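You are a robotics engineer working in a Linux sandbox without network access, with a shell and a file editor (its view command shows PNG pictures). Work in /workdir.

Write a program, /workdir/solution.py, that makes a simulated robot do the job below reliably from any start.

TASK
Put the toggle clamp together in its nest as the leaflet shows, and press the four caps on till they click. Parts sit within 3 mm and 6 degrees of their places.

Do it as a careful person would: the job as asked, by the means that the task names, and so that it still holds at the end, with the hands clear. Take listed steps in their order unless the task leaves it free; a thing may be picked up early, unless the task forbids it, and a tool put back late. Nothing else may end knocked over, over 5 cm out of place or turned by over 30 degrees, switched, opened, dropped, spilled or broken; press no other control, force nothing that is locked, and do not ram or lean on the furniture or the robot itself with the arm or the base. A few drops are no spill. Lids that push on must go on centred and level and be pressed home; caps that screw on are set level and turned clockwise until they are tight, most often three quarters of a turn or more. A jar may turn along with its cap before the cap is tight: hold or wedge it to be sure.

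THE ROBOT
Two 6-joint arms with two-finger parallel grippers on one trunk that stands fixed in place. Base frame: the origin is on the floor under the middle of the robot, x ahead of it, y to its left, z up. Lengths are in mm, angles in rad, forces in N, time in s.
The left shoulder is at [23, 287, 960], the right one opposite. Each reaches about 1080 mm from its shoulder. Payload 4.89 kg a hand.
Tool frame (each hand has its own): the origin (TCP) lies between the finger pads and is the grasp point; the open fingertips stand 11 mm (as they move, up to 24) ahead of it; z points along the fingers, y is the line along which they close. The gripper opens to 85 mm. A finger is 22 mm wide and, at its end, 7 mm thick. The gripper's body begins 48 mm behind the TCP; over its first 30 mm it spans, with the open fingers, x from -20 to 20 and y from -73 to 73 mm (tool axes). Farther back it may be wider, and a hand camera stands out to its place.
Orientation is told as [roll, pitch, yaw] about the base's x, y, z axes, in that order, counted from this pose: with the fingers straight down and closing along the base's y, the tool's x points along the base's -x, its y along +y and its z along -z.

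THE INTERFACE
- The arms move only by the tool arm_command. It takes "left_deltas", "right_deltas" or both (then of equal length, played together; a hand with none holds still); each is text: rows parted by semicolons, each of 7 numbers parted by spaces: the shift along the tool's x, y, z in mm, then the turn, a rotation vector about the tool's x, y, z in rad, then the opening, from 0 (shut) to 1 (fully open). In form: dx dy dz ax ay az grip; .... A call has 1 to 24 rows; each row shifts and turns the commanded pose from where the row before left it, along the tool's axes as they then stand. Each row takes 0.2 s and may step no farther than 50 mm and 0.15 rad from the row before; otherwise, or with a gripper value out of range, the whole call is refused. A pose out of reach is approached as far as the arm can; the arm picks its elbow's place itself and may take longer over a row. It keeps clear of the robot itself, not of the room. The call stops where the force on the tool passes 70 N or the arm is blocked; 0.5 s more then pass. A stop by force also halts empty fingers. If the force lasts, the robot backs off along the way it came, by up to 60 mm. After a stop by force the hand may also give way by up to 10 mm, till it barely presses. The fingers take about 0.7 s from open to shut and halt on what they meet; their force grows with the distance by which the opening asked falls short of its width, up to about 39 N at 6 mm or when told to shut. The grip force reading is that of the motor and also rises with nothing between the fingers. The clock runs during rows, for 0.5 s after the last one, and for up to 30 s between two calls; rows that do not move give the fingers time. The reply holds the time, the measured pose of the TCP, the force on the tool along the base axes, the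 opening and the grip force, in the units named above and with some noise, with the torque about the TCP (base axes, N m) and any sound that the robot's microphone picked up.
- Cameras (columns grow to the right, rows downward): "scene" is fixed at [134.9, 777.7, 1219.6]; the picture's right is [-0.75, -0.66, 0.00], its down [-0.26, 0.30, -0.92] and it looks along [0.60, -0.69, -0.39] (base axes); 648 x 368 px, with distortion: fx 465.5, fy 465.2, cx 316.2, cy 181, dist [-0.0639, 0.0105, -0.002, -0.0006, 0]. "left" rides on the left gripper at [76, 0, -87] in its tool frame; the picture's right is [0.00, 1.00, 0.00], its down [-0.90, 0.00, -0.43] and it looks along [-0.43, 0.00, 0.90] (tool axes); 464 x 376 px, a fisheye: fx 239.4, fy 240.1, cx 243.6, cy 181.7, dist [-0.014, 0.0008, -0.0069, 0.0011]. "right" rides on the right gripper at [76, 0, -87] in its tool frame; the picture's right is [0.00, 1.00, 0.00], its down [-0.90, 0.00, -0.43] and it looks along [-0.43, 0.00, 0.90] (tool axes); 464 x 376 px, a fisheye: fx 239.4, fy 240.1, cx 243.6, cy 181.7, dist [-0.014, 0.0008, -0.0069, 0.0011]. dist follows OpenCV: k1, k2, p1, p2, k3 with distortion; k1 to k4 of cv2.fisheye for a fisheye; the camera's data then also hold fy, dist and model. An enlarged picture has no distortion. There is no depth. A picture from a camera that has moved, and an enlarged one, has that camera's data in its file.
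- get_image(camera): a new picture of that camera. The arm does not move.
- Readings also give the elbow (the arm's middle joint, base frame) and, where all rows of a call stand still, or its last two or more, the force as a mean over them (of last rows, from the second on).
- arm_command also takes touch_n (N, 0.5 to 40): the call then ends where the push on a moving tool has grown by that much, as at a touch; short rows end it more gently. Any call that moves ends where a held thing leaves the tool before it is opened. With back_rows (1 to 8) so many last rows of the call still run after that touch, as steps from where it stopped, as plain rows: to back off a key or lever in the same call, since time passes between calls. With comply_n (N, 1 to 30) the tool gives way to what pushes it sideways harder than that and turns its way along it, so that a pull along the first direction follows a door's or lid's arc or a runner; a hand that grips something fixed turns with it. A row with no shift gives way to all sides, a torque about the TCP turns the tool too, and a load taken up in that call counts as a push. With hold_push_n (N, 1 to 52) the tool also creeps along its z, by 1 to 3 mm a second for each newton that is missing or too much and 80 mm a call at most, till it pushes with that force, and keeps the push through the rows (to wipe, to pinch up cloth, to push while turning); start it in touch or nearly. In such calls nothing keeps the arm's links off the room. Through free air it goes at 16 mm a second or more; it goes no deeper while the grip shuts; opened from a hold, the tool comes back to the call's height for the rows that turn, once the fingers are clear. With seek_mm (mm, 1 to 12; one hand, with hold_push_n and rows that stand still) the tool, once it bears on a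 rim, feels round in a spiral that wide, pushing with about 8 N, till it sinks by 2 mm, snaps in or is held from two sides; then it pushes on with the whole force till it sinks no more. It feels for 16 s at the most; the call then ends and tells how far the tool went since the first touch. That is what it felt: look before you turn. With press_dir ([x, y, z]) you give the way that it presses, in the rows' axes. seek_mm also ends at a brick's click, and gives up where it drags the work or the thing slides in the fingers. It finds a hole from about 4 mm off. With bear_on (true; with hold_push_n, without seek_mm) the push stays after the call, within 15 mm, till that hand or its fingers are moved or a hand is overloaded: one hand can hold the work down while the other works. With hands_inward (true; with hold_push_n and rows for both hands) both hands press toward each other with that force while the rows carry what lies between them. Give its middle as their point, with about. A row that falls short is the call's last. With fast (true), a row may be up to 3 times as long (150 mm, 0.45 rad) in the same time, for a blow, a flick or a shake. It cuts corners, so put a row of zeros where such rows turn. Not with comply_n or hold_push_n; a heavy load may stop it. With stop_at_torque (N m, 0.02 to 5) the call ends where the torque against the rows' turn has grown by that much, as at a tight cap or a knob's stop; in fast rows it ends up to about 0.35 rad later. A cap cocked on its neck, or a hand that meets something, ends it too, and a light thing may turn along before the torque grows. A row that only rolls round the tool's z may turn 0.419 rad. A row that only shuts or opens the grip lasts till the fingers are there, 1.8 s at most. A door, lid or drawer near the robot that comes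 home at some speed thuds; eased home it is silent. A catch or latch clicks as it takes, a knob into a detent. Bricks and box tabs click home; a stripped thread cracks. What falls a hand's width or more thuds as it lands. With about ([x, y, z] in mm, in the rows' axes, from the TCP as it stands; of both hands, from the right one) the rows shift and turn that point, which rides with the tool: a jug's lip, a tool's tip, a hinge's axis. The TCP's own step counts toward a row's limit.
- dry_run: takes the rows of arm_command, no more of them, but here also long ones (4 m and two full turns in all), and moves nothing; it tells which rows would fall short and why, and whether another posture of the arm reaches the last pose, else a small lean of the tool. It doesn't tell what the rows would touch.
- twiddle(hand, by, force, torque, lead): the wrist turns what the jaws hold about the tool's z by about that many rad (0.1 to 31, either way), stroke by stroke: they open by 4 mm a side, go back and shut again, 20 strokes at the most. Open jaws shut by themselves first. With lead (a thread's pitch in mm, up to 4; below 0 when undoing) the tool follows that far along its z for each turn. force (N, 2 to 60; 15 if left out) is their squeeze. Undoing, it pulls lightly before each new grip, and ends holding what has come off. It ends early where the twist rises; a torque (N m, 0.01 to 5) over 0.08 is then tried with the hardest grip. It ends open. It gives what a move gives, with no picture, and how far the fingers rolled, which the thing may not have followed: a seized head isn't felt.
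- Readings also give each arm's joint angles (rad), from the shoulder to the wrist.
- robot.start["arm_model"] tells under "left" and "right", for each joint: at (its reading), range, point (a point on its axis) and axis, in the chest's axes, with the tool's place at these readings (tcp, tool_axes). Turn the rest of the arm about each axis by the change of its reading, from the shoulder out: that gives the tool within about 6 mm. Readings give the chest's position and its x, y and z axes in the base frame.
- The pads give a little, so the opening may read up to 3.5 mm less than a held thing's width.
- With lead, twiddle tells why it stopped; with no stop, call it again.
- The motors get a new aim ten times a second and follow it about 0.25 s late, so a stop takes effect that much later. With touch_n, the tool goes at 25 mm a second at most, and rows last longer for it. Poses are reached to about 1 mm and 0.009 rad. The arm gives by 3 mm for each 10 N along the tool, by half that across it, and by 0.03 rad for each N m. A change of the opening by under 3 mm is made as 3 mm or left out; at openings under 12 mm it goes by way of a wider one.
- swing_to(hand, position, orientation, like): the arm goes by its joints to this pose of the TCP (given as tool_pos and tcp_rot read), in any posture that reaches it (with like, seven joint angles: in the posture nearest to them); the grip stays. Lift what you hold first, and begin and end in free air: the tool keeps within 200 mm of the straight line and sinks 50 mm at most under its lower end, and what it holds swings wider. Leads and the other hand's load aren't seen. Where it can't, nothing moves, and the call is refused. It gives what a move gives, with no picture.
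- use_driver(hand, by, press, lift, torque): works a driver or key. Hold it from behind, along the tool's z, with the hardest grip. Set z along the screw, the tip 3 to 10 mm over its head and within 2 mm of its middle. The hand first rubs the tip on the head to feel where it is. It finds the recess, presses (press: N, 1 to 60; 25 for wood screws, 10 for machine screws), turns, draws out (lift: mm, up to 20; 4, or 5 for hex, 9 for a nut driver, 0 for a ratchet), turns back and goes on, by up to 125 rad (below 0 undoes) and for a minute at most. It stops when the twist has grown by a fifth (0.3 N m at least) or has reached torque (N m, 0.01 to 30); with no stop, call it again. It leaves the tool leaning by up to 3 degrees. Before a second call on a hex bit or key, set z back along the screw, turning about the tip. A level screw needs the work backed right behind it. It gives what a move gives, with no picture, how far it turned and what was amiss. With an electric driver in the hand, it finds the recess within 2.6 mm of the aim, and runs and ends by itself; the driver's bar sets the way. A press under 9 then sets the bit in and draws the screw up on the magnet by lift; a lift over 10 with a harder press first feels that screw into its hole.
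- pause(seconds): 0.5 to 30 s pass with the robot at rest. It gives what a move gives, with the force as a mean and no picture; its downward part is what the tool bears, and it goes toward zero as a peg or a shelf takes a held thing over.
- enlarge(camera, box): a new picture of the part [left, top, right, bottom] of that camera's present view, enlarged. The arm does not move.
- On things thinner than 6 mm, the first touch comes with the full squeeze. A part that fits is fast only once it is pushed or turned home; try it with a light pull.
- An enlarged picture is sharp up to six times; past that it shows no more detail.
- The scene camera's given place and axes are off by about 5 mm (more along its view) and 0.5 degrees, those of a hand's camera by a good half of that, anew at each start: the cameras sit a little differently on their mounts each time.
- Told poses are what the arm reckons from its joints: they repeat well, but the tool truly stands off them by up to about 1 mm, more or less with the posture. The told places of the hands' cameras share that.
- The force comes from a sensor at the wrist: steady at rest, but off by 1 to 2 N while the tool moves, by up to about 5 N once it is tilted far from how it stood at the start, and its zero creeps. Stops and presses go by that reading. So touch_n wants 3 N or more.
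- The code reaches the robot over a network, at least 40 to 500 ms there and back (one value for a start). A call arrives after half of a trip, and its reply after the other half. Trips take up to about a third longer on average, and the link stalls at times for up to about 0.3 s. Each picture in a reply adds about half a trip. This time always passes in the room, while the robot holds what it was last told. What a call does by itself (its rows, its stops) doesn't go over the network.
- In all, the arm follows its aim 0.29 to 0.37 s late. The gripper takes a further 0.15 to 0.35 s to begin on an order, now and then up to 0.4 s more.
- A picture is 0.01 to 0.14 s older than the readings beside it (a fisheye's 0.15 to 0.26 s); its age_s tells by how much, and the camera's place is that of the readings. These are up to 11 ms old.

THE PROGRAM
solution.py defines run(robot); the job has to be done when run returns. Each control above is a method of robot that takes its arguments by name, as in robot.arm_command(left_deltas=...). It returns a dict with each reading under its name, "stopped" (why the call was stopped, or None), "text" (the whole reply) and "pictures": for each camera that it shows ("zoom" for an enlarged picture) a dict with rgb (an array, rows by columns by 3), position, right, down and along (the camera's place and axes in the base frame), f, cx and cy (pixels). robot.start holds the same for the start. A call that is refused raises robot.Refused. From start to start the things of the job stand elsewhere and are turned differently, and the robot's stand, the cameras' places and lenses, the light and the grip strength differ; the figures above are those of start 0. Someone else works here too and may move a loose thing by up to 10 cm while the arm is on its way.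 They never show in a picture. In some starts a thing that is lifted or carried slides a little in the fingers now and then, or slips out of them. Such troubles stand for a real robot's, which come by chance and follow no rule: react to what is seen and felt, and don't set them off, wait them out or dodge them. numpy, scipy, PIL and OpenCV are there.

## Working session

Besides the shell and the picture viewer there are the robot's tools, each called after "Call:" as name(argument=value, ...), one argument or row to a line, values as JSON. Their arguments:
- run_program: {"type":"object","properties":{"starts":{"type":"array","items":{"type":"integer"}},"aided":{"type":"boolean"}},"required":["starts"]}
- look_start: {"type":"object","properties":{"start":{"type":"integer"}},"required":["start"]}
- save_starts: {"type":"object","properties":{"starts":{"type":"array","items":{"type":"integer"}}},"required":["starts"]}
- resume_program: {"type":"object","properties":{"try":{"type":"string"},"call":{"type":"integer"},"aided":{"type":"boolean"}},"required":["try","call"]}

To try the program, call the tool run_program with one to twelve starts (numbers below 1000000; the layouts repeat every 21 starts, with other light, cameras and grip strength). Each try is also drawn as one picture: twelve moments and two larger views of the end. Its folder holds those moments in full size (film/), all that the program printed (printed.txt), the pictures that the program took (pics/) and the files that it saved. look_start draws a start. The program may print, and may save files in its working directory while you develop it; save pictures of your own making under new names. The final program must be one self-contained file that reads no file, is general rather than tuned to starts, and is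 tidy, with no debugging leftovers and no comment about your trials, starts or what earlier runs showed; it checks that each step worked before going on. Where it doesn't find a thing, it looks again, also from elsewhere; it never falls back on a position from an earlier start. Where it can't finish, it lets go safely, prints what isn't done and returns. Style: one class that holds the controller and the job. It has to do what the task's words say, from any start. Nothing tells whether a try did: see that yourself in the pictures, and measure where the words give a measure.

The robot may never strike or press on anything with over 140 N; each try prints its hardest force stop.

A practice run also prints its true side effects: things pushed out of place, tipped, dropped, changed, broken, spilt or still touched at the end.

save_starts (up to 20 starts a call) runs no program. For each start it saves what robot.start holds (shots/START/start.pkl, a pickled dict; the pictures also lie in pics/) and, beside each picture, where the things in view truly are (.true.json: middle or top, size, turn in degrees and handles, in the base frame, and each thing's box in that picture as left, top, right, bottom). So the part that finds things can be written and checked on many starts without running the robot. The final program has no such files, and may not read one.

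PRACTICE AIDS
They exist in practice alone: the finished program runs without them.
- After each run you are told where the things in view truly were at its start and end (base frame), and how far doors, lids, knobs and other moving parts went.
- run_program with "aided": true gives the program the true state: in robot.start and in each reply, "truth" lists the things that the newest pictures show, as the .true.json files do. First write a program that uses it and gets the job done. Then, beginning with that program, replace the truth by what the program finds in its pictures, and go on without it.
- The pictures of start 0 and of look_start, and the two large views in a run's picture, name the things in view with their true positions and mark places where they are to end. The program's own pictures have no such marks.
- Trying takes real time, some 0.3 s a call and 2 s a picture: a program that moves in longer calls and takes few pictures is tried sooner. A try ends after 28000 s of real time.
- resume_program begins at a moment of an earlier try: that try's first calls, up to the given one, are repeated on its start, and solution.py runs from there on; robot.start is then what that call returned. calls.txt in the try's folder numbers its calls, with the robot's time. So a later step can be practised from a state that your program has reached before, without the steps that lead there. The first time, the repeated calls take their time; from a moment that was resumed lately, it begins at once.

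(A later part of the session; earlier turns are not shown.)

```bash
cd /workdir; cat src/40_looking.py
```

```text
    # ------------------------------------------------------------ looking

    def view_of(self, picture, camera):
        view = SimpleNamespace(
            name=camera, told=camera_pose(picture), rgb=picture["rgb"], model=picture.get("model"), dist=picture.get("dist"),
            fx=picture["f"], fy=picture.get("fy", picture["f"]), cx=picture["cx"], cy=picture["cy"],
            smooth=cv2.GaussianBlur(np.float32(picture["rgb"]), (0, 0), 0.7), bench_colour=self.bench_colour[camera],
            gap=self.opening(camera) if camera in HANDS else None)
        self.locate(view)
        return view

    def locate(self, view):
        """Set a view's camera and gripper in the nest's frame."""
        view.camera = self.base[view.name] @ view.told @ self.correction[view.name]
        view.tool = self.base[view.name] @ view.told @ inverse(self.mount[view.name]) if view.name in HANDS else None

    def balance(self, view):
        """Learn the colour of the bench top from a view, if it shows enough of it."""
        low, high = self.bench + [[20], [-20]]
        points = at_height(np.mgrid[low[0]:high[0]:6, low[1]:high[1]:6].reshape(2, -1).T, -PLATE)
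        points = points[visible(view, points)]
        if len(points) > 30:
            colours = np.log(sample(view.smooth, project(view, points)[None])[0] + 4)
            off = colours - self.bench_colour[view.name]
            alike = (np.ptp(off, axis=1) < 0.2) & (np.abs(off.mean(1)) < 0.45)
            if alike.mean() > 0.25:
                view.bench_colour = self.bench_colour[view.name] = np.median(colours[alike], 0)

    def wide_view(self, camera):
        view = self.view_of(self.robot.get_image(camera=camera)["pictures"][camera], camera)
        if self.bench is not None:
            self.balance(view)
        return view

    def look(self, hand, target, radius):
        """An enlarged picture of what lies within radius of a point."""
        whole = self.view_of(self.robot.start["pictures"][hand], hand)
        whole.camera = self.tool(hand) @ self.mount[hand] @ self.correction[hand]
        centre, half = project(whole, target), whole.fx * np.arctan(radius / length(target - whole.camera[:3, 3]))
        size = np.array(whole.rgb.shape[1::-1])
        corners = np.r_[np.clip(centre - half, 0, size - 20), np.clip(centre + half, 20, size)]
        view = self.view_of(self.robot.enlarge(camera=hand, box=[int(c) for c in corners])["pictures"]["zoom"], hand)
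        self.balance(view)
        return view

    def viewpoint(self, hand, target, distance, sight=-UP, heading=None, aside=(0.0, 0.15, 0.35)):
        """The cost and the pose of the best place from which to see a point along a line of sight.

        heading is the wanted turn of the tool about the vertical; aside are the angles from the tool's axis,
        toward the fingers, at which the camera may see the point.
        """
        leans = [turn(*lean * np.array([np.cos(a), np.sin(a)])) for lean in np.arange(0.15, 1, 0.15) for a in circle(12)]
        spins = circle(16)
        rotations = (np.array([np.eye(3), *leans])[:, None] @ turns(spins, 2) @ FINGERS_DOWN).reshape(-1, 3, 3)
        sights = np.vstack([rotations @ (-np.sin(a), 0, np.cos(a)) for a in aside])
        tools = np.tile(np.eye(4), (len(sights), 1, 1))
        tools[:, :3, :3] = np.tile(rotations, (len(aside), 1, 1))
        tools[:, :3, 3] = target - distance * sights - tools[:, :3, :3] @ self.mount[hand][:3, 3]
        joints, easy = self.joints(hand, tools)
        costs = np.arccos(np.clip(sights @ sight, -1, 1))
        if heading is None:
            costs += 0.1 * np.abs(joints - self.joints(hand, self.tool(hand)[None])[0])[:, 3:].sum(1)
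        else:
            costs += 1 - np.cos(np.resize(spins, len(costs)) - heading)
        order = np.flatnonzero(easy)[np.argsort(costs[easy])]
        for batch in np.array_split(order, len(order) // 150 + 1) if len(order) else ():
            room, lowest = self.arm_clearance(hand, joints[batch])
            free = batch[(room > 15) & (lowest > CRUISE)]
            if len(free):
                return costs[free[0]], tools[free[0]]
        return np.inf, None

    def go_and_look(self, hand, target, radius, distance, **wishes):
        for farther in (0, 40, 100):
            tool = self.viewpoint(hand, target, distance + farther, **wishes)[1]
            if tool is not None:
                self.travel(hand, tool)
                return self.look(hand, target, radius)
        raise RuntimeError(f"the {hand} hand cannot look at {np.round(target)}")

    # ------------------------------------------------------------ the workplace

    def find_nest(self, views):
        """Find the blue plate, and make its frame the one in which all poses are told."""
        for view in views:
            self.base[view.name] = np.eye(4)
            self.locate(view)
        centre = np.array([700.0, 0.0, NOMINAL_BENCH_HEIGHT + PLATE])
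        postures = [pose(centre, turn(z=yaw)) for yaw in np.radians(np.arange(-170, -5, 6))]
        found = [self.thing("nest", frame) for view in views
                 for _, frame in search(view, self.nest.form, postures, centre, (500, 900), 5)[:1]]
        for nest in found:
            fit(nest, views, (20, 20, 0.1, 1e-4, 1e-4, 0.1), (12, 8, 5))
        merits = [np.mean([agreement(view, nest)[1] for view in views]) for nest in found]
        if max(merits) < 0.2:
            return False
        self.base = {camera: inverse(found[np.argmax(merits)].frame) for camera in self.base}
        for view in views:
            self.locate(view)
        return True

    def find_bench(self, views):
        """Find the edges of the bench to which the nest is bolted."""
        bench = self.thing("bench", np.eye(4))
        fit(bench, views, (15, 15, 0.1, 1e-4, 1e-4, 0.005), (30, 15, 8))
        self.bench = np.array([bench.form.points.min(0), bench.form.points.max(0)])[:, :2] + bench.frame[:2, 3]
        for view in views:
            self.balance(view)
        return max(agreement(view, bench)[1] for view in views) > 0.2

    def find_leaflet(self, views, step):
        """Find the leaflet, which leans back on its stand, by its pale rim: within some steps of where it is thought to be."""
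        rim, ways = trace(LEAFLET_OUTLINE, 20)
        pairs = np.stack([at_height(rim + 0.7 * side * ways[:, ::-1] * (-1, 1), 0) for side in (step, -step)])
        places = self.leaflet.frame[:3, 3] + step * at_height(np.mgrid[-30:31, -20:21].reshape(2, -1).T * (1, 0.7), 0)
        best = (0.0, self.leaflet.frame)
        for yaw in np.arange(-8, 9) * step / 145:
            rotation, merit = turn(z=yaw) @ self.leaflet.frame[:3, :3], 0
            for view in views:
                pixels = project(view, pairs[:, None] @ rotation.T + places[:, None])
                within, without = (sample(view.smooth[..., 2], side) + 4 for side in pixels)
                merit += (ramp(np.log(within / without), 0.05, 0.5) * in_picture(view, pixels).all(0)).mean(1) / len(views)
            best = max(best, (merit.max(), pose(places[merit.argmax()], rotation)), key=lambda result: result[0])
        self.leaflet.frame = best[1]
        fit(self.leaflet, views, (step, step, 1e-3, 0.01, 0.01, 0.02), (step, 0.6 * step, 0.4 * step))
        return best[0] > 0.2

    def find_workplace(self):
        views = [self.view_of(picture, camera) for camera, picture in self.robot.start["pictures"].items()]
        for _ in range(3):
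            self.leaflet = self.thing("leaflet", pose((0, 245, -PLATE), turn(x=LEAFLET_SLOPE)))
            if self.find_nest(views) and self.find_bench(views) and self.find_leaflet(views, 10):
                return
            for hand in HANDS:
                tool = self.tool(hand)
                self.slide(hand, pose(tool[:3, 3] + 40 * UP, tool[:3, :3] @ turn(y=0.2)))
            views = [self.wide_view(camera) for camera in self.base]
        raise RuntimeError("the nest, the bench or the leaflet is not to be seen")

    def calibrate(self, hand):
        """Look at the nest from several sides to learn where it stands and how the hand's camera sits."""
        target = np.array([35.0, 35.0, 15.0])
        if self.viewpoint(hand, target, 230)[0] > 0.7:
            return
        sides = ((0, 0, 1.6), (0, 0.7, 1.6), (0.6, 0, 0.2), (-0.4, 0, 0.2), (-0.6, 0, 2.9), (0.4, 0, 2.9))
        for distance in (200, 240):
            views = [self.go_and_look(hand, target, 85, distance, sight=unit(np.array([x, y, -1])), heading=heading)
                     for x, y, heading in sides]
            nest = self.thing("nest", np.eye(4))
            correction = fit_camera(nest, views)
            if sorted(agreement(view, nest)[0] for view in views)[1] > 0.65:
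                self.base[hand] = inverse(nest.frame) @ self.base[hand]
                self.correction[hand] = self.correction[hand] @ correction
                self.hands[hand] = views
                return

    def feel_bench(self, hand):
        """Touch the bench, whose height pictures tell less well, and set the hand's camera by it."""
        self.gap[hand] = gap = 20.0
        spots = at_height(np.mgrid[-150:151:30, -170:-59:22].reshape(2, -1).T, fingertip(gap) - PLATE)
        tools = np.array([pose(spot, turn(z=yaw) @ FINGERS_DOWN) for spot in spots for yaw in circle(4)])
        costs = self.strain(hand, shifted(tools, 3 * UP), gap, self.obstacles(), True) + length(tools[:, :2, 3], axis=1) / 1000
        for tool in tools[np.argsort(costs)[:min(np.isfinite(costs).sum(), 15):5]]:
            self.travel(hand, self.above(tool, gap))
            if not self.slide(hand, shifted(tool, 5 * UP), 5, touch_n=TOUCH):
                self.slide(hand, shifted(tool, -4 * UP), 0.5, touch_n=3)
                self.slide(hand, shifted(self.tool(hand), -1.5 * UP))
            rise = (self.tool(hand) - tool)[2, 3]
            self.withdraw(hand, gap)
            if abs(rise) < 2:
                views, nest = self.hands[hand], self.thing("nest", np.eye(4))
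                self.base[hand] = shifted(self.base[hand], -rise * UP)
                for view in views:
                    self.locate(view)
                fit(nest, views, (3, 3, 1e-3, 1e-4, 1e-4, 0.02), (1.5, 1, 0.7, 0.5, 0.5), camera_spread=CAMERA_SPREAD)
                self.correction[hand] = inverse(self.base[hand] @ views[0].told) @ views[0].camera
                self.base[hand] = inverse(nest.frame) @ self.base[hand]
                break
        self.gap[hand] = FULL_GAP

    def tiles(self):
        """Points of the bench from which pictures cover all that the hands can reach."""
        low, high = self.bench
        columns = np.linspace(low[0] + 200, high[0] - 175, 5)
        return [np.array([x, y, -PLATE]) for k, x in enumerate(columns) for y in (low[1] + 135, low[1] + 360)[::(-1) ** k]]

    def best_hand(self, target, distance, **wishes):
        """The hand that can best look at a point."""
        return min(self.hands, key=lambda hand: self.viewpoint(hand, target, distance, **wishes)[0]
                   + length(carry(inverse(self.base[hand]), target) - ARM_BASE[hand]) / 2000)
```

```bash
cd /workdir; cat src/50_finding.py
```

```text
    # ------------------------------------------------------------ finding the parts

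    def cells(self, points):
        """Where points lie in a map of heights."""
        spots = np.clip(points[..., :2] - self.bench[0] + 20.5, 0, (1259, 759)).astype(int)
        return spots[..., 0], spots[..., 1]

    def heights(self, things):
        """A map of the bench with these things on it, a cell a millimetre."""
        result = np.full((1260, 760), -PLATE, np.float32)
        for thing in things:
            points = carry(thing.frame, thing.form.skin)
            np.maximum.at(result, self.cells(points), np.float32(points[:, 2]))
        return result

    def fixtures(self):
        return [self.nest] + [thing for thing in self.things if thing.name in FIXTURES]

    def neighbours(self, thing):
        """The other things that may hide some of a thing."""
        return [other for other in [self.nest, *self.things] if other is not thing and
                length(middle_of(other) - middle_of(thing)) < other.form.radius + thing.form.radius]

    def blobs(self, view, wood=False):
        """The patches of a view that no known thing explains, the largest first; with wood, the wooden ones."""
        centre = on_level(view, [np.divide(view.rgb.shape[1::-1], 2)], 0)[0]
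        shrink = min(1.0, 1.1 / pixels_per_mm(view, centre))
        small = cv2.resize(view.smooth, None, fx=shrink, fy=shrink, interpolation=cv2.INTER_AREA)
        pixels = (np.indices(small.shape[:2]).reshape(2, -1).T[:, ::-1] + 0.5) / shrink - 0.5
        places = on_level(view, pixels, -PLATE)
        free = (places[:, :2] > self.bench[0] + 8).all(1) & (places[:, :2] < self.bench[1] - 15).all(1)
        free &= (np.abs(carry(inverse(self.leaflet.frame), places) - STAND_MIDDLE) > np.add(STAND_EXTENT, 4)).any(1)
        free = (free & ~behind_gripper(view, places, 2.5)).reshape(small.shape[:2])
        surfaces = []
        for thing in [self.leaflet, self.nest, *self.things]:
            if not in_picture(view, project(view, carry(thing.frame, thing.form.sparse))).any():
                continue
            for plain in (True, False):
                skins = [solid.skin for solid in thing.form.solids if plain == (solid.colour in ("wood", "blue"))]
                if skins:
                    cover = silhouette(view, carry(thing.frame, np.vstack(skins)), shrink)
                    cv2.fillPoly(cover, cv2.findContours(cover, cv2.RETR_EXTERNAL, cv2.CHAIN_APPROX_SIMPLE)[0], 1)
                    inner = cv2.erode(cover, disc(2)) > (not plain)
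                    free &= inner | (cv2.dilate(cover, disc(6 if thing is self.leaflet else 2.5)) == 0)
                    surfaces.append(inner)
        surfaces.append(~np.any([~free, *surfaces], 0))
        if wood:
            odd = free & surfaces[-1] & (likeness(view, small, "wood") > 0.5)
        else:
            odd = np.any([standing_out(np.dstack(tints(view, small)), free & surface) for surface in surfaces], 0)
        odd = cv2.morphologyEx(cv2.morphologyEx(np.uint8(odd), cv2.MORPH_CLOSE, disc(1)), cv2.MORPH_OPEN, disc(1.5))
        count, labels = cv2.connectedComponents(odd)
        found = []
        for mask in (labels == label for label in range(1, count)):
            spots = on_level(view, pixels[mask.ravel()], 0)
            area = mask.sum() / (shrink * pixels_per_mm(view, spots.mean(0))) ** 2
            if area > (2500 if wood else 40):
                found.append(SimpleNamespace(view=view, mask=mask, shrink=shrink, area=area, centre=spots.mean(0),
                                             extent=np.ptp(spots[:, :2], axis=0) / 2, colours=small[mask],
                                             cut=mask[[0, -1]].any() or mask[:, [0, -1]].any()))
        return sorted(found, key=lambda blob: -blob.area)

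    def postures(self, name, level, leans=()):
        """The ways in which a part may rest on a level, or touch it at these leans."""
        form, result = self.shapes[name], []
        for rotation in [turn(x=np.radians(tilt)) for tilt in TILTS.get(name, (0,))] + [turn(*lean) for lean in leans]:
            count = 48 if name not in SMALL else 24 if rotation[2, 2] < 1 else 1
            rise = level - (form.skin @ rotation[2]).min()
            result += [pose(rise * UP, turn(z=yaw) @ rotation) for yaw in circle(count)]
        return result

    def lay_down(self, thing, ground, eye):
        """Move a thing along the line of sight till it rests on the ground."""
        for _ in range(2):
            points, sight = carry(thing.frame, thing.form.sparse), eye - middle_of(thing)
            lowest = carry(thing.frame, thing.form.skin)[:, 2].min()
            rise = max(np.max(ground[self.cells(points)] - points[:, 2]) - 0.5, ground[self.cells(points)].min() - lowest)
            thing.frame = shifted(thing.frame, rise * sight / sight[2])

    def refine(self, thing, views, reaches=None):
        """Fit a resting thing to the views that show it (without reaches, thoroughly) and note how well they bear it out."""
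        corners = carry(thing.frame, thing.form.sparse[::len(thing.form.sparse) // 40 | 1])
        shares = np.array([visible(view, corners).mean() for view in views])
        views = [view for view, share in zip(views, shares) if share > 0.25 * shares.max()]
        shares, others = shares[shares > 0.25 * shares.max()], self.neighbours(thing)
        rocking = thing.name == "lower cheek" and not thing.fallen
        height, tilt = (6, 0.12) if rocking else (0.3, 0.002 if thing.name in (*SMALL, *FIXTURES) else 0.03)
        spread = np.array([4, 4, height, tilt, tilt, 0.2])
        if reaches is None:
            match(thing, views, spread / 2, spread * (1, 1, 1, 1, 1, 0.3), others)
        else:
            fit(thing, views, spread, reaches, others)
        if thing.name == "cap":
            turn_cap(thing, views)
        marks = [agreement(view, thing, others) for view in views]
        thing.edges, thing.colours = np.average(marks, 0, shares) if views else (0.0, 0.0)

    def identify(self, blob, names, views):
        """The thing that best explains a blob, if any does."""
        view, found = blob.view, []
        eye = view.camera[:3, 3]
        ground = cv2.erode(self.heights(self.fixtures()), disc(2))
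        for name in names:
            form, level = self.shapes[name], -PLATE if name in FIXTURES else min(ground[self.cells(blob.centre)], 0)
            centre = eye + (blob.centre - eye) * (eye[2] - level - min(form.radius, 6)) / eye[2]
            step = np.clip(form.radius / 25, 0.7, 4)
            reach = np.minimum(blob.extent, 60) + (0.7 * form.radius if blob.cut or name not in SMALL else 6)
            frames = []
            for _, frame in search(view, form, self.postures(name, level), centre, reach, step):
                alike = [other for other in frames if abs(other[2, 2] - frame[2, 2]) < 0.5]
                if len(alike) < 3 - (name in SMALL) and all(pose_gap(form, frame, other) > 0.4 * form.radius for other in alike):
                    frames.append(frame)
            if name in FIXTURES:
                frames += [frame @ pose(rotation=turn(z=np.pi)) for frame in frames]
            for frame in frames:
                thing = self.thing(name, frame)
                if name not in FIXTURES:
                    self.lay_down(thing, ground, eye)
                self.refine(thing, views, np.array([2.5, 2, 1.4, 1, 0.7]) * step)
                cover = silhouette(view, carry(thing.frame, form.skin), blob.shrink) > 0
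                thing.overlap = (cover & blob.mask).sum() / (cover | blob.mask).sum()
                thing.merit = thing.edges + 0.6 * thing.colours + 0.6 * thing.overlap
                found.append(thing)
        found = [thing for thing in found if thing.edges > 0.55 and thing.overlap > 0.25 and thing.merit > 1.25]
        best = max(found, key=lambda thing: thing.merit, default=None)
        if best is not None and best.name == "rest":
            best.frame = max((best.frame @ pose((x, 0, 0)) for x in range(-90, 91, 3)),
                             key=lambda frame: sum(woodiness(view, carry(frame, best.form.sparse[::5])) for view in views))
            self.refine(best, views, (5, 3, 2))
        elif best is not None and best.name == "lower cheek":
            self.refine(best, views)
        return best

    def suspects(self, blob):
        """The names of the parts that a blob's size and colours allow."""
        area = {material: blob.area * likeness(blob.view, blob.colours, material).mean()
                for material in ("steel", "red", "brass", "bronze", "dark")}
        small = blob.area < 1200
        allowed = {"pin": small and area["brass"] > 15, "bush": small and area["bronze"] + area["dark"] > 15,
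                   "cap": small and area["dark"] > 30, "link": area["brass"] + area["steel"] * small > 120,
                   "handle": area["red"] > 200, "spindle": area["steel"] > 200, "arm": area["steel"] > 500,
                   "lower cheek": area["steel"] > 900, "upper cheek": area["steel"] > 900}
        return [name for name in allowed if allowed[name]]

    def take_stock(self, views):
        """Add to the known things all that the views show; return the blobs that stay unexplained."""
        for wood in (True, False):
            pending, riddles = {id(view): self.blobs(view, wood) for view in views}, []
            while any(pending.values()):
                blob = max((blobs[0] for blobs in pending.values() if blobs), key=lambda blob: blob.area / (1 + 3 * blob.cut))
                thing = self.identify(blob, FIXTURES if wood else self.suspects(blob), views)
                if thing is None or not self.admit(thing):
                    riddles.append(pending[id(blob.view)].pop(0))
                    continue
                for view in views:
                    if visible(view, carry(thing.frame, thing.form.sparse)).any():
                        pending[id(view)] = [new for new in self.blobs(view, wood) if not any(
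                            old.view is view and (old.mask & new.mask).sum() > 0.8 * old.mask.sum() for old in riddles)]
        return riddles

    def admit(self, thing):
        """Take a thing into the stock, unless a known one fills its place."""
        if any(other.name == thing.name and length(middle_of(other) - middle_of(thing)) < 8 for other in self.things):
            return False
        if thing.name in GRIPS:
            thing.extra = self.spare(thing.name) >= sum(other.extra for other in self.loose() if other.name == thing.name)
        self.things.append(thing)
        return True

    def forget(self, thing):
        self.things = [other for other in self.things if other is not thing]

    def review(self, views):
        """Bring the stock up to date with what the views show; return the blobs that stay unexplained."""
        doubted = []
        for thing in [thing for thing in self.things if not thing.fitted]:
            points = carry(thing.frame, thinned(thing.form.sparse, 5))
            if max(visible(view, points).mean() for view in views) > (0.3 if thing.name in FIXTURES else 0.85):
                self.refine(thing, views, (3, 2, 1.4, 1, 0.7))
                sure = thing.edges > 0.5 if thing.fallen else thing.edges > 0.8 and thing.colours > 0.3 and "cheek" not in thing.name
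                if not sure and thing.name not in FIXTURES:
                    doubted.append(thing)
        for thing in doubted:
            self.forget(thing)
        riddles = self.take_stock(views)
        for thing in doubted:
            taken = any(length(middle_of(other) - middle_of(thing)) < 0.8 * thing.form.radius for other in self.loose())
            if thing.edges > 0.55 and thing.colours > 0.3 and not taken:
                self.things.append(thing)
            elif not taken:
                self.lost.append(middle_of(thing))
        return riddles

    def overlook(self, point, sight=-UP):
        wishes = {"aside": (0.14,), "sight": sight}
        return self.go_and_look(self.best_hand(point, 380, **wishes), point, 150, 380, **wishes)

    def survey(self, sight=-UP):
        """Look over the whole bench; return the blobs that stay unexplained."""
        views = [self.overlook(tile, sight) for tile in self.tiles()]
        self.find_bench(views)
        self.find_leaflet(views, 3)
        return self.review(views)

    def inspect(self, part, hand):
        """Look closely at a part and around it; also at the inside of a cheek's flange and the ends of a lying cap."""
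        sides, radius = [0 * UP], part.form.radius
        if "cheek" in part.name:
            sides.append(0.7 * part.frame[:3, 1])
        elif part.name == "cap" and abs(part.frame[2, 2]) < 0.5:
            sides += [part.frame[:3, 2], -part.frame[:3, 2]]
        views = [self.go_and_look(hand, middle_of(part), radius + 28, 170 + radius, sight=-unit(UP + side)) for side in sides]
        self.review(views)
        return views

    def fallen_part(self, name, views, place):
        """An unknown part that lies or leans anyhow near a place, if the views show one."""
        form, rng, hits, starts = all_round(self.shapes[name]), np.random.default_rng(0), [], []
        postures = [pose(20 * UP - rotation @ form.middle, rotation) for rotation in attitudes(name)
                    if np.ptp(form.sparse @ rotation[2]) < 90]
        for view in views if name in ROUND else views[:1]:
            hits += [(*hit, view.camera[:3, 3]) for hit in search(
                view, form, postures, np.r_[place[:2], 20], 80, np.clip(form.radius / 25, 1, 3),
                [thing for thing in self.things if thing.name == name])]
        for _, frame, eye in sorted(hits, key=lambda hit: -hit[0]):
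            if len(starts) < 24 and all(pose_gap(form, frame, other) > 0.25 * form.radius for other, _ in starts):
                starts.append((frame, eye - carry(frame, form.middle)))

        def fitted(frame, closely=False):
            part = self.thing(name, frame)
            part.form, part.fallen, others = form, True, self.neighbours(part)
            fit(part, views, (4, 4, 5, 0.15, 0.15, 0.1), (3, 2, 1.4, 1, 0.7) if closely else (6, 4, 2.5, 1.5), others * closely)
            part.edges, part.colours = np.mean([agreement(view, part, others * closely) for view in views], 0)
            part.merit = part.edges + 0.6 * part.colours - 2 * sunk(part, others)
            return part
        found = [fitted(shifted(frame, rise * sight / sight[2])) for frame, sight in starts for rise in range(-20, 36, 9)]
        for _ in range(3):
            found = sorted(found, key=lambda part: -part.merit)[:30]
            for part, flip in product(found[:12:3], np.pi * np.eye(4, 3)):
                for jolt in rng.normal(size=(3, 6)) * (4, 4, 4, 0.1, 0.1, 0.1):
                    found.append(fitted(part.frame @ pose(form.middle + jolt[:3], turn(*flip + jolt[3:])) @ pose(-form.middle)))
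        found = [fitted(part.frame, True) for part in sorted(found, key=lambda part: -part.merit)[:12]]
        part = max(found, key=lambda part: part.merit)
        if name == "cap":
            turn_cap(part, views)
        return part if part.edges > 0.65 and part.colours > 0.3 and part.merit > 0.95 else None

    def check_pins(self):
        """See how the pins stand while no plate holds them in their sockets: a knock may leave one askew or throw it out."""
        if any(thing.fitted and thing.name == "link" for thing in self.things):
            return
        target = np.array([20.0, 30.0, 25.0])
        hand = self.best_hand(target, 200)
        views = [self.go_and_look(hand, target, 80, 200, sight=unit(np.array(sight))) for sight in SLANTS]
        for part in [thing for thing in self.things if thing.name in SMALL and length(middle_of(thing) - target) < 70]:
            seat = part.frame
            if not (part.fitted and match(part, views, *SEAT_SPREADS, self.neighbours(part)) > 0.6 and lies_in(part, seat)):
                self.forget(part)
            part.frame = seat
        self.find_fallen(views, target)
        self.review(views)

    def find_fallen(self, views, place):
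        """Search the views around a place for all parts that are missing, the largest first."""
        for name in sorted(GRIPS, key=lambda name: -self.shapes[name].radius):
            for _ in range(-self.spare(name)):
                part = self.fallen_part(name, views, place)
                if part is None or not self.admit(part):
                    break

    def find_lost(self):
        """Look again where parts went missing: from above, and from all sides unless they lie plainly on the bench."""
        places, self.lost = self.lost, []
        for place in places:
            flat = [name for name in GRIPS if self.spare(name) < 0 and name not in ROUND]
            self.review([self.overlook(place)])
            for thing in self.loose():
                unclear = self.in_the_way(thing) or thing.name in flat and thing.edges < 0.9
                if unclear and not thing.fallen and length((middle_of(thing) - place)[:2]) < 80:
                    self.forget(thing)
            if not self.complete():
                target = np.r_[place[:2], 15]
                hand = self.best_hand(target, 300)
                self.find_fallen([self.go_and_look(hand, target, 125, 300, sight=unit(np.array(sight))) for sight in (-UP, *SLANTS)], place)

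    def in_the_way(self, thing):
        """Whether a thing lies where the clamp is to be."""
        return (np.abs(carry(thing.frame, thing.form.sparse)[:, :2] - (5, 30)) < (150, 65)).all(1).any()

    def complete(self):
        return all(self.spare(name) >= 0 for name in GRIPS)

    def spare(self, name):
        """How many more loose parts of a kind are known than are needed."""
        return sum(thing.name == name for thing in self.loose()) - sum(step[0] == name for step in self.steps_left())

    def look_for(self, enough):
        """Look for parts till there are enough: among kinds that seem too many, where one went missing, all over the bench."""
        for sight in (None, (0.3, 0.4, -1), (-0.4, 0.2, -1), (0, 0, -1)):
            if sight is not None and not enough():
                riddles = self.survey(unit(np.array(sight)))
                self.lost += [blob.centre for blob in riddles if any(self.spare(name) < 0 for name in self.suspects(blob))][:2]
            for thing in sorted(self.loose(), key=lambda thing: thing.edges + thing.colours):
                if not enough() and self.spare(thing.name) > 0:
                    self.inspect(thing, self.best_hand(middle_of(thing), 220))
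            if not enough():
                self.find_lost()
        return enough()
```

```bash
cd /workdir; cat src/60_planning.py
```

```text
    # ------------------------------------------------------------ planning

    def obstacles(self, *ignored):
        """Maps of the heights of all things but the ignored ones, each with the things made wider by some more."""
        heights = self.heights([thing for thing in [self.nest, *self.things] if all(thing is not i for i in ignored)])
        return [cv2.dilate(heights, disc(radius)) for radius in (0, 1, 2.2, 5)]

    def crowding(self, tools, skin, maps):
        """The cost of how near a skin comes to the obstacles at these poses."""
        points = carry_all(np.float32(tools), np.float32(skin))
        cells = self.cells(points)
        gaps = np.array([(points[..., 2] - heights[cells]).min(1) for heights in maps])
        return np.where(gaps[0] < 0.4, np.inf, 0.4 * ramp(gaps[0], 2, 0.4) + (2, 0.8, 0.3) @ (gaps[1:] < 0.4))

    def strain(self, hand, tools, width, maps, thorough):
        """The cost of bringing the gripper down to these poses: of its fingertips alone, or thoroughly."""
        costs = np.full(len(tools), np.inf)
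        tilt = np.arccos(np.clip(-tools[:, 2, 2], -1, 1))
        good = np.flatnonzero((tilt < 1.2) & (np.abs(tools[:, 2, 1]) < 0.78))
        if len(good):
            (low, easy), (high, easy_above) = (self.joints(hand, at) for at in (tools[good], self.above(tools[good], width)))
            easy &= easy_above & (np.abs(low - high)[:, 5] < 1)
            good, low, high = good[easy], low[easy], high[easy]
        if len(good):
            skin = gripper_skin(width) if thorough else fingertip_corners(width)
            costs[good] = (self.crowding(tools[good], skin, maps) + 0.6 * tilt[good] + 0.4 * ramp(low[:, 2], 0.55, 0.28)
                           + 0.08 * np.abs(low[:, 5]))
            if thorough:
                room = np.minimum(*(self.arm_clearance(hand, joints, width + 2 * PLAY)[0] for joints in (low, high)))
                sight = carry_all(tools[good], np.linspace(0.2, 0.9, 30)[:, None] * self.mount[hand][:3, 3])
                blind = (sight[..., 2] < maps[-1][self.cells(sight)]).any(1)
                costs[good] += np.where(room < 4, np.inf, ramp(room, 25, 4)) + 0.8 * blind + self.bad_luck(tools[good])
        return costs

    def bad_luck(self, tools):
        """The cost of poses that are like ones at which something has failed."""
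        return sum(ramp(length((tools - tool)[:, :3, 3], axis=1), 20, 8) * ramp(length((tools - tool)[:, :3, :3], axis=(1, 2)), 1, 0)
                   for tool in self.setbacks)

    def above(self, tools, width):
        """The poses straight above these at which the gripper may travel."""
        corners = np.vstack([box_skin(corners, 200) for corners in gripper_boxes(width)])
        lowest = (tools[..., 2, :3] @ corners.T).min(-1) + tools[..., 2, 3]
        return shifted(tools, np.maximum(CRUISE + 12 - lowest, 30)[..., None] * UP)

    def least_strain(self, hand, frames, costs, holds, width, maps, limits):
        """For each hold: the least cost of having a part at one of the frames, if under its limit, and at which."""
        tools, columns = frames[:, None] @ holds, np.arange(len(holds))
        totals, unsure = np.full(tools.shape[:2], np.inf), costs[:, None] < limits
        totals[unsure] = costs[np.nonzero(unsure)[0]] + self.strain(hand, tools[unsure], width, maps, False)
        while True:
            rows = totals.argmin(0)
            new = unsure[rows, columns] & (totals[rows, columns] < limits)
            if not new.any():
                return totals[rows, columns], rows
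            at = rows[new], columns[new]
            totals[at], unsure[at] = costs[at[0]] + self.strain(hand, tools[at], width, maps, True), False

    def best_move(self, part, goals, goal_costs, maps, final):
        """The best way for one hand to take a part and set it down at one of the goals, if there is one.

        A small part may be let go a little above its goal where the fingers need the room.
        """
        falls = np.array([0, 3, 6] if part.name == "bush" or part.name == "cap" and not final else [0])
        sources, ends = twins(part.name, part.frame), np.vstack([shifted(goals, fall * UP) for fall in falls])
        end_costs = np.add.outer(0.25 * falls, np.broadcast_to(goal_costs, len(goals))).ravel()
        best, least = None, 100.0
        for hand, holds in product(self.hands, all_holds(part.name, False) + ([] if final else all_holds(part.name, True))):
            for batch in np.array_split(np.argsort(holds.costs), len(holds.costs) // 100 + 1):
                tools, totals = holds.tools[batch], holds.costs[batch]
                taking, source = self.least_strain(hand, sources, np.zeros(len(sources)), tools, holds.width, maps,
                                                   least - totals - end_costs.min())
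                placing, end = self.least_strain(hand, ends, end_costs, tools, holds.width, maps, least - totals - taking)
                k = np.argmin(totals + taking + placing)
                if totals[k] + taking[k] + placing[k] < least:
                    least, (fall, goal) = totals[k] + taking[k] + placing[k], divmod(end[k], len(goals))
                    best = SimpleNamespace(part=part, hand=hand, cost=least, width=holds.width, hold=tools[k],
                                           source=sources[source[k]], goal=goals[goal], fall=falls[fall], final=final)
        return best

    def free_places(self, part):
        """Poses at which a part can rest on the open bench in front of the nest, and their costs."""
        room = cv2.distanceTransform(np.uint8(self.obstacles(part)[0] <= -PLATE), cv2.DIST_L2, 3)
        spots = at_height(np.mgrid[-300:301:15, self.bench[0, 1] + 45:-50:12].reshape(2, -1).T, 0)
        afar = sum(ramp(length(carry(inverse(self.base[hand]), spots)[:, :2] - ARM_BASE[hand][:2], axis=1), 780, 1000)
                   for hand in self.hands) + length(spots - (40, -100, 0), axis=1) / 700
        frames, costs, seat = [], [], next(seat for name, seat in STEPS if name == part.name)
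        leans = TOPPLES if part.fallen and part.name not in ROUND else ()
        for posture in self.postures(part.name, -PLATE, leans)[::1 if part.name in SMALL else 2]:
            points = carry(posture, thinned(part.form.sparse, 6))
            points = points - points.mean(0) * (1, 1, 0) + spots[:, None]
            clear = np.minimum(room[self.cells(points)], points[..., 1] - self.bench[0, 1] - 15).min(1)
            spot = np.argmin(afar + 2 * ramp(clear, 45, 15) + 100 * (clear < 15))
            frame = shifted(posture, points[spot, 0] - carry(posture, thinned(part.form.sparse, 6)[0]))
            askew = Rotation.from_matrix(twins(part.name, frame)[:, :3, :3] @ seat[:3, :3].T).magnitude().min()
            if clear[spot] >= 15:
                frames += list(twins(part.name, frame))
                cost = afar[spot] + (3 if part.name in SMALL else 0.5) * askew + 2 * (bool(leans) and frame[2, 2] < 0.9)
                costs += [cost] * (len(frames) - len(costs))
        return np.array(frames), costs

    def aside(self, part, *ignored):
        """The best way to put a part down where both hands can take it, turned as nearly as may be like its seat."""
        return self.best_move(part, *self.free_places(part), self.obstacles(part, *ignored), False)

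    def plan(self, part, seat, choosy=True):
        """The next move that brings a part to its seat or nearer to it; without a seat, out of the way."""
        direct = None if seat is None else self.best_move(part, twins(part.name, seat), 0, self.obstacles(part), True)
        if direct is not None and (direct.cost < 3 or not choosy):
            return direct
        detour = self.aside(part)
        if detour is not None:
            futile = pose_gap(part.form, detour.goal, detour.source) < 10
            return direct if futile or direct is not None and direct.cost < detour.cost + 1.2 else detour
        if direct is None:
            for other in sorted(self.loose(), key=lambda other: length(middle_of(other) - middle_of(part)))[1:4]:
                if self.aside(part, other) is not None:
                    return self.aside(other)
        return direct

    def loose(self):
        return [thing for thing in self.things if thing.name not in FIXTURES and not thing.fitted]
```

```bash
cd /workdir; cat src/70_job.py src/90_run.py
```

```text
    # ------------------------------------------------------------ handling

    def gripping(self, hand):
        """Whether the fingers still stand as far apart as the held part is wide."""
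        return max(0.4, self.held.width - 4.5) < self.opening(hand) < self.held.width + 4

    def kept(self, hand):
        """Whether the hand still has its part; if not, note where to look for it."""
        if self.held is not None and not self.gripping(hand):
            self.lost.append(carry(self.tool(hand) @ self.held.in_hand, self.held.form.middle) * (1, 1, 0))
            self.held = None
        return self.held is not None

    def release(self, hand, back=0):
        """Let go and rise, if need be after backing away along the fingers."""
        width, self.held = self.held.width, None
        self.set_gap(hand, width + 2 * PLAY)
        if back:
            self.slide(hand, self.tool(hand) @ pose(-back * UP), 4, touch_n=10)
        self.withdraw(hand, width)

    def withdraw(self, hand, width):
        """Rise from among the parts, at first along the fingers' faces."""
        tool = self.tool(hand)
        top = self.above(tool, width) if self.held is None else self.above_with_load(tool)
        start = shifted(tool, 12 * along_pads(tool))
        top[:2, 3] = start[:2, 3]
        self.send(hand, [*np.linspace(tool, start, 4)[1:], *np.linspace(start, top, int(length(top - start) / 15) + 2)[1:]])

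    def above_with_load(self, tool):
        lowest = carry(tool @ self.held.in_hand, self.held.form.sparse)[:, 2].min()
        return max(self.above(tool, self.held.width), shifted(tool, (CRUISE - lowest) * UP), key=lambda frame: frame[2, 3])

    def pinpoint(self, part, hand, views):
        """Look at a part from just over its grasp; return whether it still lies as the views showed it."""
        view, before = self.look(hand, middle_of(part), min(part.form.radius + 10, 70)), part.frame
        if len(seen_outline(view, part, [thing for thing in self.things if thing.fitted])[0]) < 15:
            return True
        tilt = 0.1 if part.name == "lower cheek" else 0.002 if part.name in SMALL else 0.015
        match(part, [*views, view], (2, 2, 1, tilt, tilt, 0.05), (3, 3, 4, 0.1, 0.1, 0.05), self.neighbours(part))
        edges, colours = agreement(view, part, self.neighbours(part))
        return edges > 0.5 and colours > 0.2 and pose_gap(part.form, before, part.frame) < 5

    def reach_for(self, move, views):
        """Bring the open fingers around a part; return whether they got there."""
        hand, part = move.hand, move.part
        grasp = part.frame @ move.hold
        near = shifted(grasp, 10 * along_pads(grasp))
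        self.gap[hand] = move.width + 2 * PLAY
        self.travel(hand, shifted(self.above(grasp, move.width), (near - grasp)[:3, 3] * (1, 1, 0)))
        if self.slide(hand, near, 5, touch_n=TOUCH) or not self.pinpoint(part, hand, views):
            return False
        grasp = part.frame @ move.hold
        self.slide(hand, shifted(grasp, 6 * along_pads(grasp)), 2)
        if part.name == "link" or part.name == "lower cheek" and not move.final:  # thin, so held as low as may be
            self.slide(hand, shifted(grasp, -4.5 * UP), 0.6, touch_n=3)
        elif self.slide(hand, grasp, 1, touch_n=TOUCH):
            self.slide(hand, shifted(self.tool(hand), 0.5 * UP))
        return (self.tool(hand) - grasp)[2, 3] < (0.8 if part.name == "link" else 2)

    def pick(self, move, views):
        """Take a part and lift it; return whether the hand has it."""
        hand, part = move.hand, move.part
        part.frame = move.source
        if not self.reach_for(move, views):
            self.withdraw(hand, move.width)
            return False
        self.set_gap(hand, 0)
        part.in_hand, part.width, part.move = inverse(self.tool(hand)) @ part.frame, move.width, move
        part.in_hand[1] = inverse(move.hold)[1]
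        part.in_hand[:3, :3] = Rotation.from_matrix(part.in_hand[:3, :3]).as_matrix()
        self.held = part
        if not self.gripping(hand):
            self.release(hand)
            return False
        self.forget(part)
        part.form = self.shapes[part.name]
        self.withdraw(hand, move.width)
        return self.kept(hand)

    def check_hold(self, hand):
        """See how the part sits in the fingers, in which it may have slid; return whether that is clear."""
        part, tool = self.held, self.tool(hand)
        part.frame = tool @ part.in_hand
        view = self.look(hand, middle_of(part), min(part.form.radius + 30, 80))
        across, sight = tool[:3, 1], middle_of(part) - view.camera[:3, 3]
        depth = unit(sight - across * (across @ sight))
        tilt = 0.005 if part.name in ROUND else 0.02
        share = match(part, [view], (0.8, 0.6, 0.15, tilt, tilt, 0.01), (5, 0.6, 5, 0.02, 0.2, 0.02),
                      axes=np.c_[np.cross(across, depth), across, depth])
        if share > 0.6:
            part.in_hand = inverse(tool) @ part.frame
        return share > 0.6

    def hover(self, hand, goal, height):
        """Carry the held part to a height over a goal; return whether the hand still has it."""
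        tool = goal @ inverse(self.held.in_hand)
        self.travel(hand, self.above_with_load(tool))
        if self.kept(hand):
            self.slide(hand, shifted(tool, height * UP), 5, touch_n=TOUCH)
        return self.kept(hand)

    def set_down(self, hand, goal, fall=0):
        """Lower the held part till it rests at a goal, or is a fall above it, and let go; return whether it lies there."""
        part = self.held
        if self.hover(hand, goal, fall + 12):
            self.slide(hand, shifted(goal @ inverse(part.in_hand), (fall - 1 if fall else -5) * UP), 0.8, touch_n=TOUCH)
        if not self.kept(hand):
            self.withdraw(hand, part.width)
            return False
        part.frame = self.tool(hand) @ part.in_hand
        if part.fallen and part.name not in SMALL:  # it may topple, and has to be looked for
            self.lost.append(middle_of(part))
            self.release(hand, 50)
            return False
        part.fallen = False
        self.things.append(part)
        self.release(hand)
        return True

    def insert(self, hand, goal, entry):
        """Lower the held part from the height entry into its seat, feeling for it; return whether it went in."""
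        part = self.held
        tool = goal @ inverse(part.in_hand)

        def short():
            return self.kept(hand) and (self.tool(hand) - tool)[2, 3] > 3.5
        self.slide(hand, shifted(tool, (entry + 3) * UP), 2, touch_n=TOUCH)
        if part.name == "spindle":  # it would turn in the fingers under a push, so it tries places along its axis
            for offset in (0, 0.9, -0.9, 0.45, -0.45, 1.6, -1.6):
                if short():
                    trial = shifted(tool, offset * goal[:3, 2])
                    self.slide(hand, shifted(self.tool(hand), 2.5 * UP), 1)
                    self.slide(hand, shifted(trial, (entry + 1) * UP), 1)
                    self.slide(hand, shifted(trial, -UP), 0.6, touch_n=3)
        else:
            self.slide(hand, shifted(tool, -UP), 1.2, touch_n=5)
            for _ in range(1 if part.name in ROUND else 2):  # a flat part has two holes to find
                if short():
                    self.press(hand, 10, 4, seek_mm=3)
        if short() or not self.kept(hand):
            return False
        if part.name not in ROUND:  # a small stir frees a hole that hangs on the taper of its pin
            here = self.tool(hand)
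            self.send(hand, [shifted(here, spot) for spot in at_height(ring(1.2, count=10), 0)] + [here] * 2)
        return True

    def press_cap(self, hand):
        """Press the held cap on; return whether it clicked."""
        before = self.clicks
        for force in (32, 45):
            if self.clicks == before:
                self.press(hand, force, 12)
        self.slide(hand, shifted(self.tool(hand), 0.3 * UP))
        return self.clicks > before

    def deliver(self, move):
        """Fit the held part into its seat, or else put it back; return whether it is fitted."""
        hand, part, goal = move.hand, self.held, shifted(move.goal, move.fall * UP)
        entry = max({"pin": 20, "spindle": 43}.get(part.name, PIN_TIP) - goal[2, 3], 0)
        for _ in range(2):
            if not self.hover(hand, goal, entry + 8) or not self.check_hold(hand):
                break
            if pose_gap(part.form, part.in_hand, inverse(move.hold)) > 5.5 and np.isinf(
                    self.strain(hand, (goal @ inverse(part.in_hand))[None], move.width, self.obstacles(), True)[0]):
                break
            if self.insert(hand, goal, entry):
                part.clicked = part.name == "cap" and self.press_cap(hand)
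                self.release(hand)
                part.frame = move.goal
                self.things.append(part)
                return self.confirm(part, hand)
            if not self.kept(hand):
                break
            self.withdraw(hand, move.width)
        self.withdraw(hand, move.width)
        if self.kept(hand):
            self.set_down(hand, move.source)
        return False

    def confirm(self, part, hand):
        """Look whether a part lies in its seat, and if it does not, where else."""
        seat, views = part.frame, []
        for sight in SLANTS:
            part.frame = seat
            views.append(self.go_and_look(hand, middle_of(part), max(part.form.radius + 15, 50), 200, sight=unit(np.array(sight))))
            share = match(part, views, *SEAT_SPREADS, self.neighbours(part))
            if share > 0.75 - 0.1 * (len(views) - 1) and lies_in(part, seat):
                part.frame, part.fitted = seat, True
                return True
        if share < 0.6:
            self.forget(part)
            self.lost.append(middle_of(part))
        return False

    # ------------------------------------------------------------ the job

    def next_move(self, name, seat, choosy):
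        """The part to handle next for a step, and how, if there is a way. What lies in the way is cleared first."""
        for stray in filter(self.in_the_way, self.loose()):
            tries = sum(length(tool[:3, 3] - middle_of(stray)) < stray.form.radius + 15 for tool in self.setbacks)
            if (stray.name != name or stray.fallen and name not in SMALL) and tries < 6 and (move := self.plan(stray, None)):
                return move.part, move
        if not self.look_for(lambda: any(thing.name == name for thing in self.loose())):
            raise RuntimeError(f"no {name} is to be seen")
        wanted = sorted((thing for thing in self.loose() if thing.name == name),
                        key=lambda thing: (thing.extra, length(middle_of(thing) - seat[:3, 3])))
        for part in wanted:
            if move := self.plan(part, seat, choosy):
                return move.part, move
        return wanted[0], None

    def fit_part(self, name, seat):
        """Work on one step of the leaflet; return whether it is done, or else a mishap has broken it off.

        Every part is looked at closely before it is taken.
        """
        inspected, detours = None, 0
        for _ in range(20):
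            part, move = self.next_move(name, seat, detours == 0)
            hand = self.best_hand(middle_of(part), 200) if move is None else move.hand
            if inspected is None or inspected.hand != hand or length(inspected.point - middle_of(part)) > 15:
                inspected = SimpleNamespace(hand=hand, point=middle_of(part), views=self.inspect(part, hand))
                self.find_lost()
                continue
            if move is None or detours > 3:
                break
            if not self.pick(move, inspected.views):
                self.setbacks.append(move.source @ move.hold)
                return False
            if not (self.deliver(move) if move.final else self.set_down(hand, move.goal, move.fall)):
                self.setbacks.append(move.goal @ move.hold)
                return False
            if move.final:
                return True
            inspected, detours = None, detours + (move.part.name == name)
        raise RuntimeError(f"there is no way to fit the {name}")

    def prepare(self):
        self.find_workplace()
        for hand in HANDS:
            self.calibrate(hand)
        if not self.hands:
            raise RuntimeError("no hand has a clear view of the nest")
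        self.survey()
        for hand in self.hands:
            self.feel_bench(hand)
        self.look_for(self.complete)

    def assemble(self):
        mishaps = 0
        while self.steps_left():
            name, seat = self.steps_left()[0]
            if mishaps > 6 or self.readings["t"] > TIME_LIMIT:
                raise RuntimeError(f"the {name} could not be fitted")
            mishaps = 0 if self.fit_part(name, self.arm_shift() @ seat if name == "spindle" else seat) else mishaps + 1
            if mishaps:
                self.find_lost()
                self.check_pins()

    def steps_left(self):
        fitted = [thing for thing in self.things if thing.fitted]
        return [(name, seat) for name, seat in STEPS if not any(
            thing.name == name and length(middle_of(thing) - carry(seat, thing.form.middle)) < 6 for thing in fitted)]

    def arm_shift(self):
        """How the arm, which has play on its pins, lies off its seat."""
        arm = next(thing for thing in self.things if thing.name == "arm" and thing.fitted)
        seat, end = arm.frame, carry(arm.frame, (115, -2, 12))
        view = self.go_and_look(next(iter(self.hands)), end, 50, 190)
        fit(arm, [view], (0.3, 1.5, 0.05, 1e-3, 1e-3, 0.015), (2.5, 2, 1.4, 1, 0.7, 0.5), self.neighbours(arm))
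        found, arm.frame = arm.frame, seat
        return pose(carry(found, (130.4, -2, 6)) - carry(seat, (130.4, -2, 6)))

    def let_go(self):
        """Put a held part back where it was taken, or else down where it is."""
        if self.held is None:
            return
        hand = self.held.move.hand
        try:
            self.set_down(hand, self.held.move.source)
        except (RuntimeError, self.robot.Refused):
            if self.kept(hand):
                self.slide(hand, shifted(self.tool(hand), -(self.tool(hand)[2, 3] + PLATE) * UP), 4, touch_n=TOUCH)
                self.lost.append(self.tool(hand)[:3, 3] * (1, 1, 0))
                self.release(hand)

    def attempt(self, *tasks):
        """Do some tasks in turn; return whether all of them ended well."""
        try:
            for task in tasks:
                task()
        except (RuntimeError, self.robot.Refused) as trouble:
            print(f"Trouble: {trouble}.")
            return False
        return True

    def run(self):
        if any(self.attempt(self.prepare) for _ in range(2)):
            if not self.attempt(self.assemble):
                any(self.attempt(self.let_go, self.survey, self.assemble) for _ in range(2))
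            self.attempt(self.let_go, lambda: self.travel(HANDS[0], self.parking(HANDS[0])))
        undone = [f"fit the {name}" for name, _ in self.steps_left()]
        undone += ["click a cap home" for thing in self.things if thing.name == "cap" and thing.fitted and not thing.clicked]
        print(f"Not done: {', '.join(undone)}." if undone else "The clamp is assembled and its four caps have clicked.")


def run(robot):
    ClampAssembler(robot).run()
```

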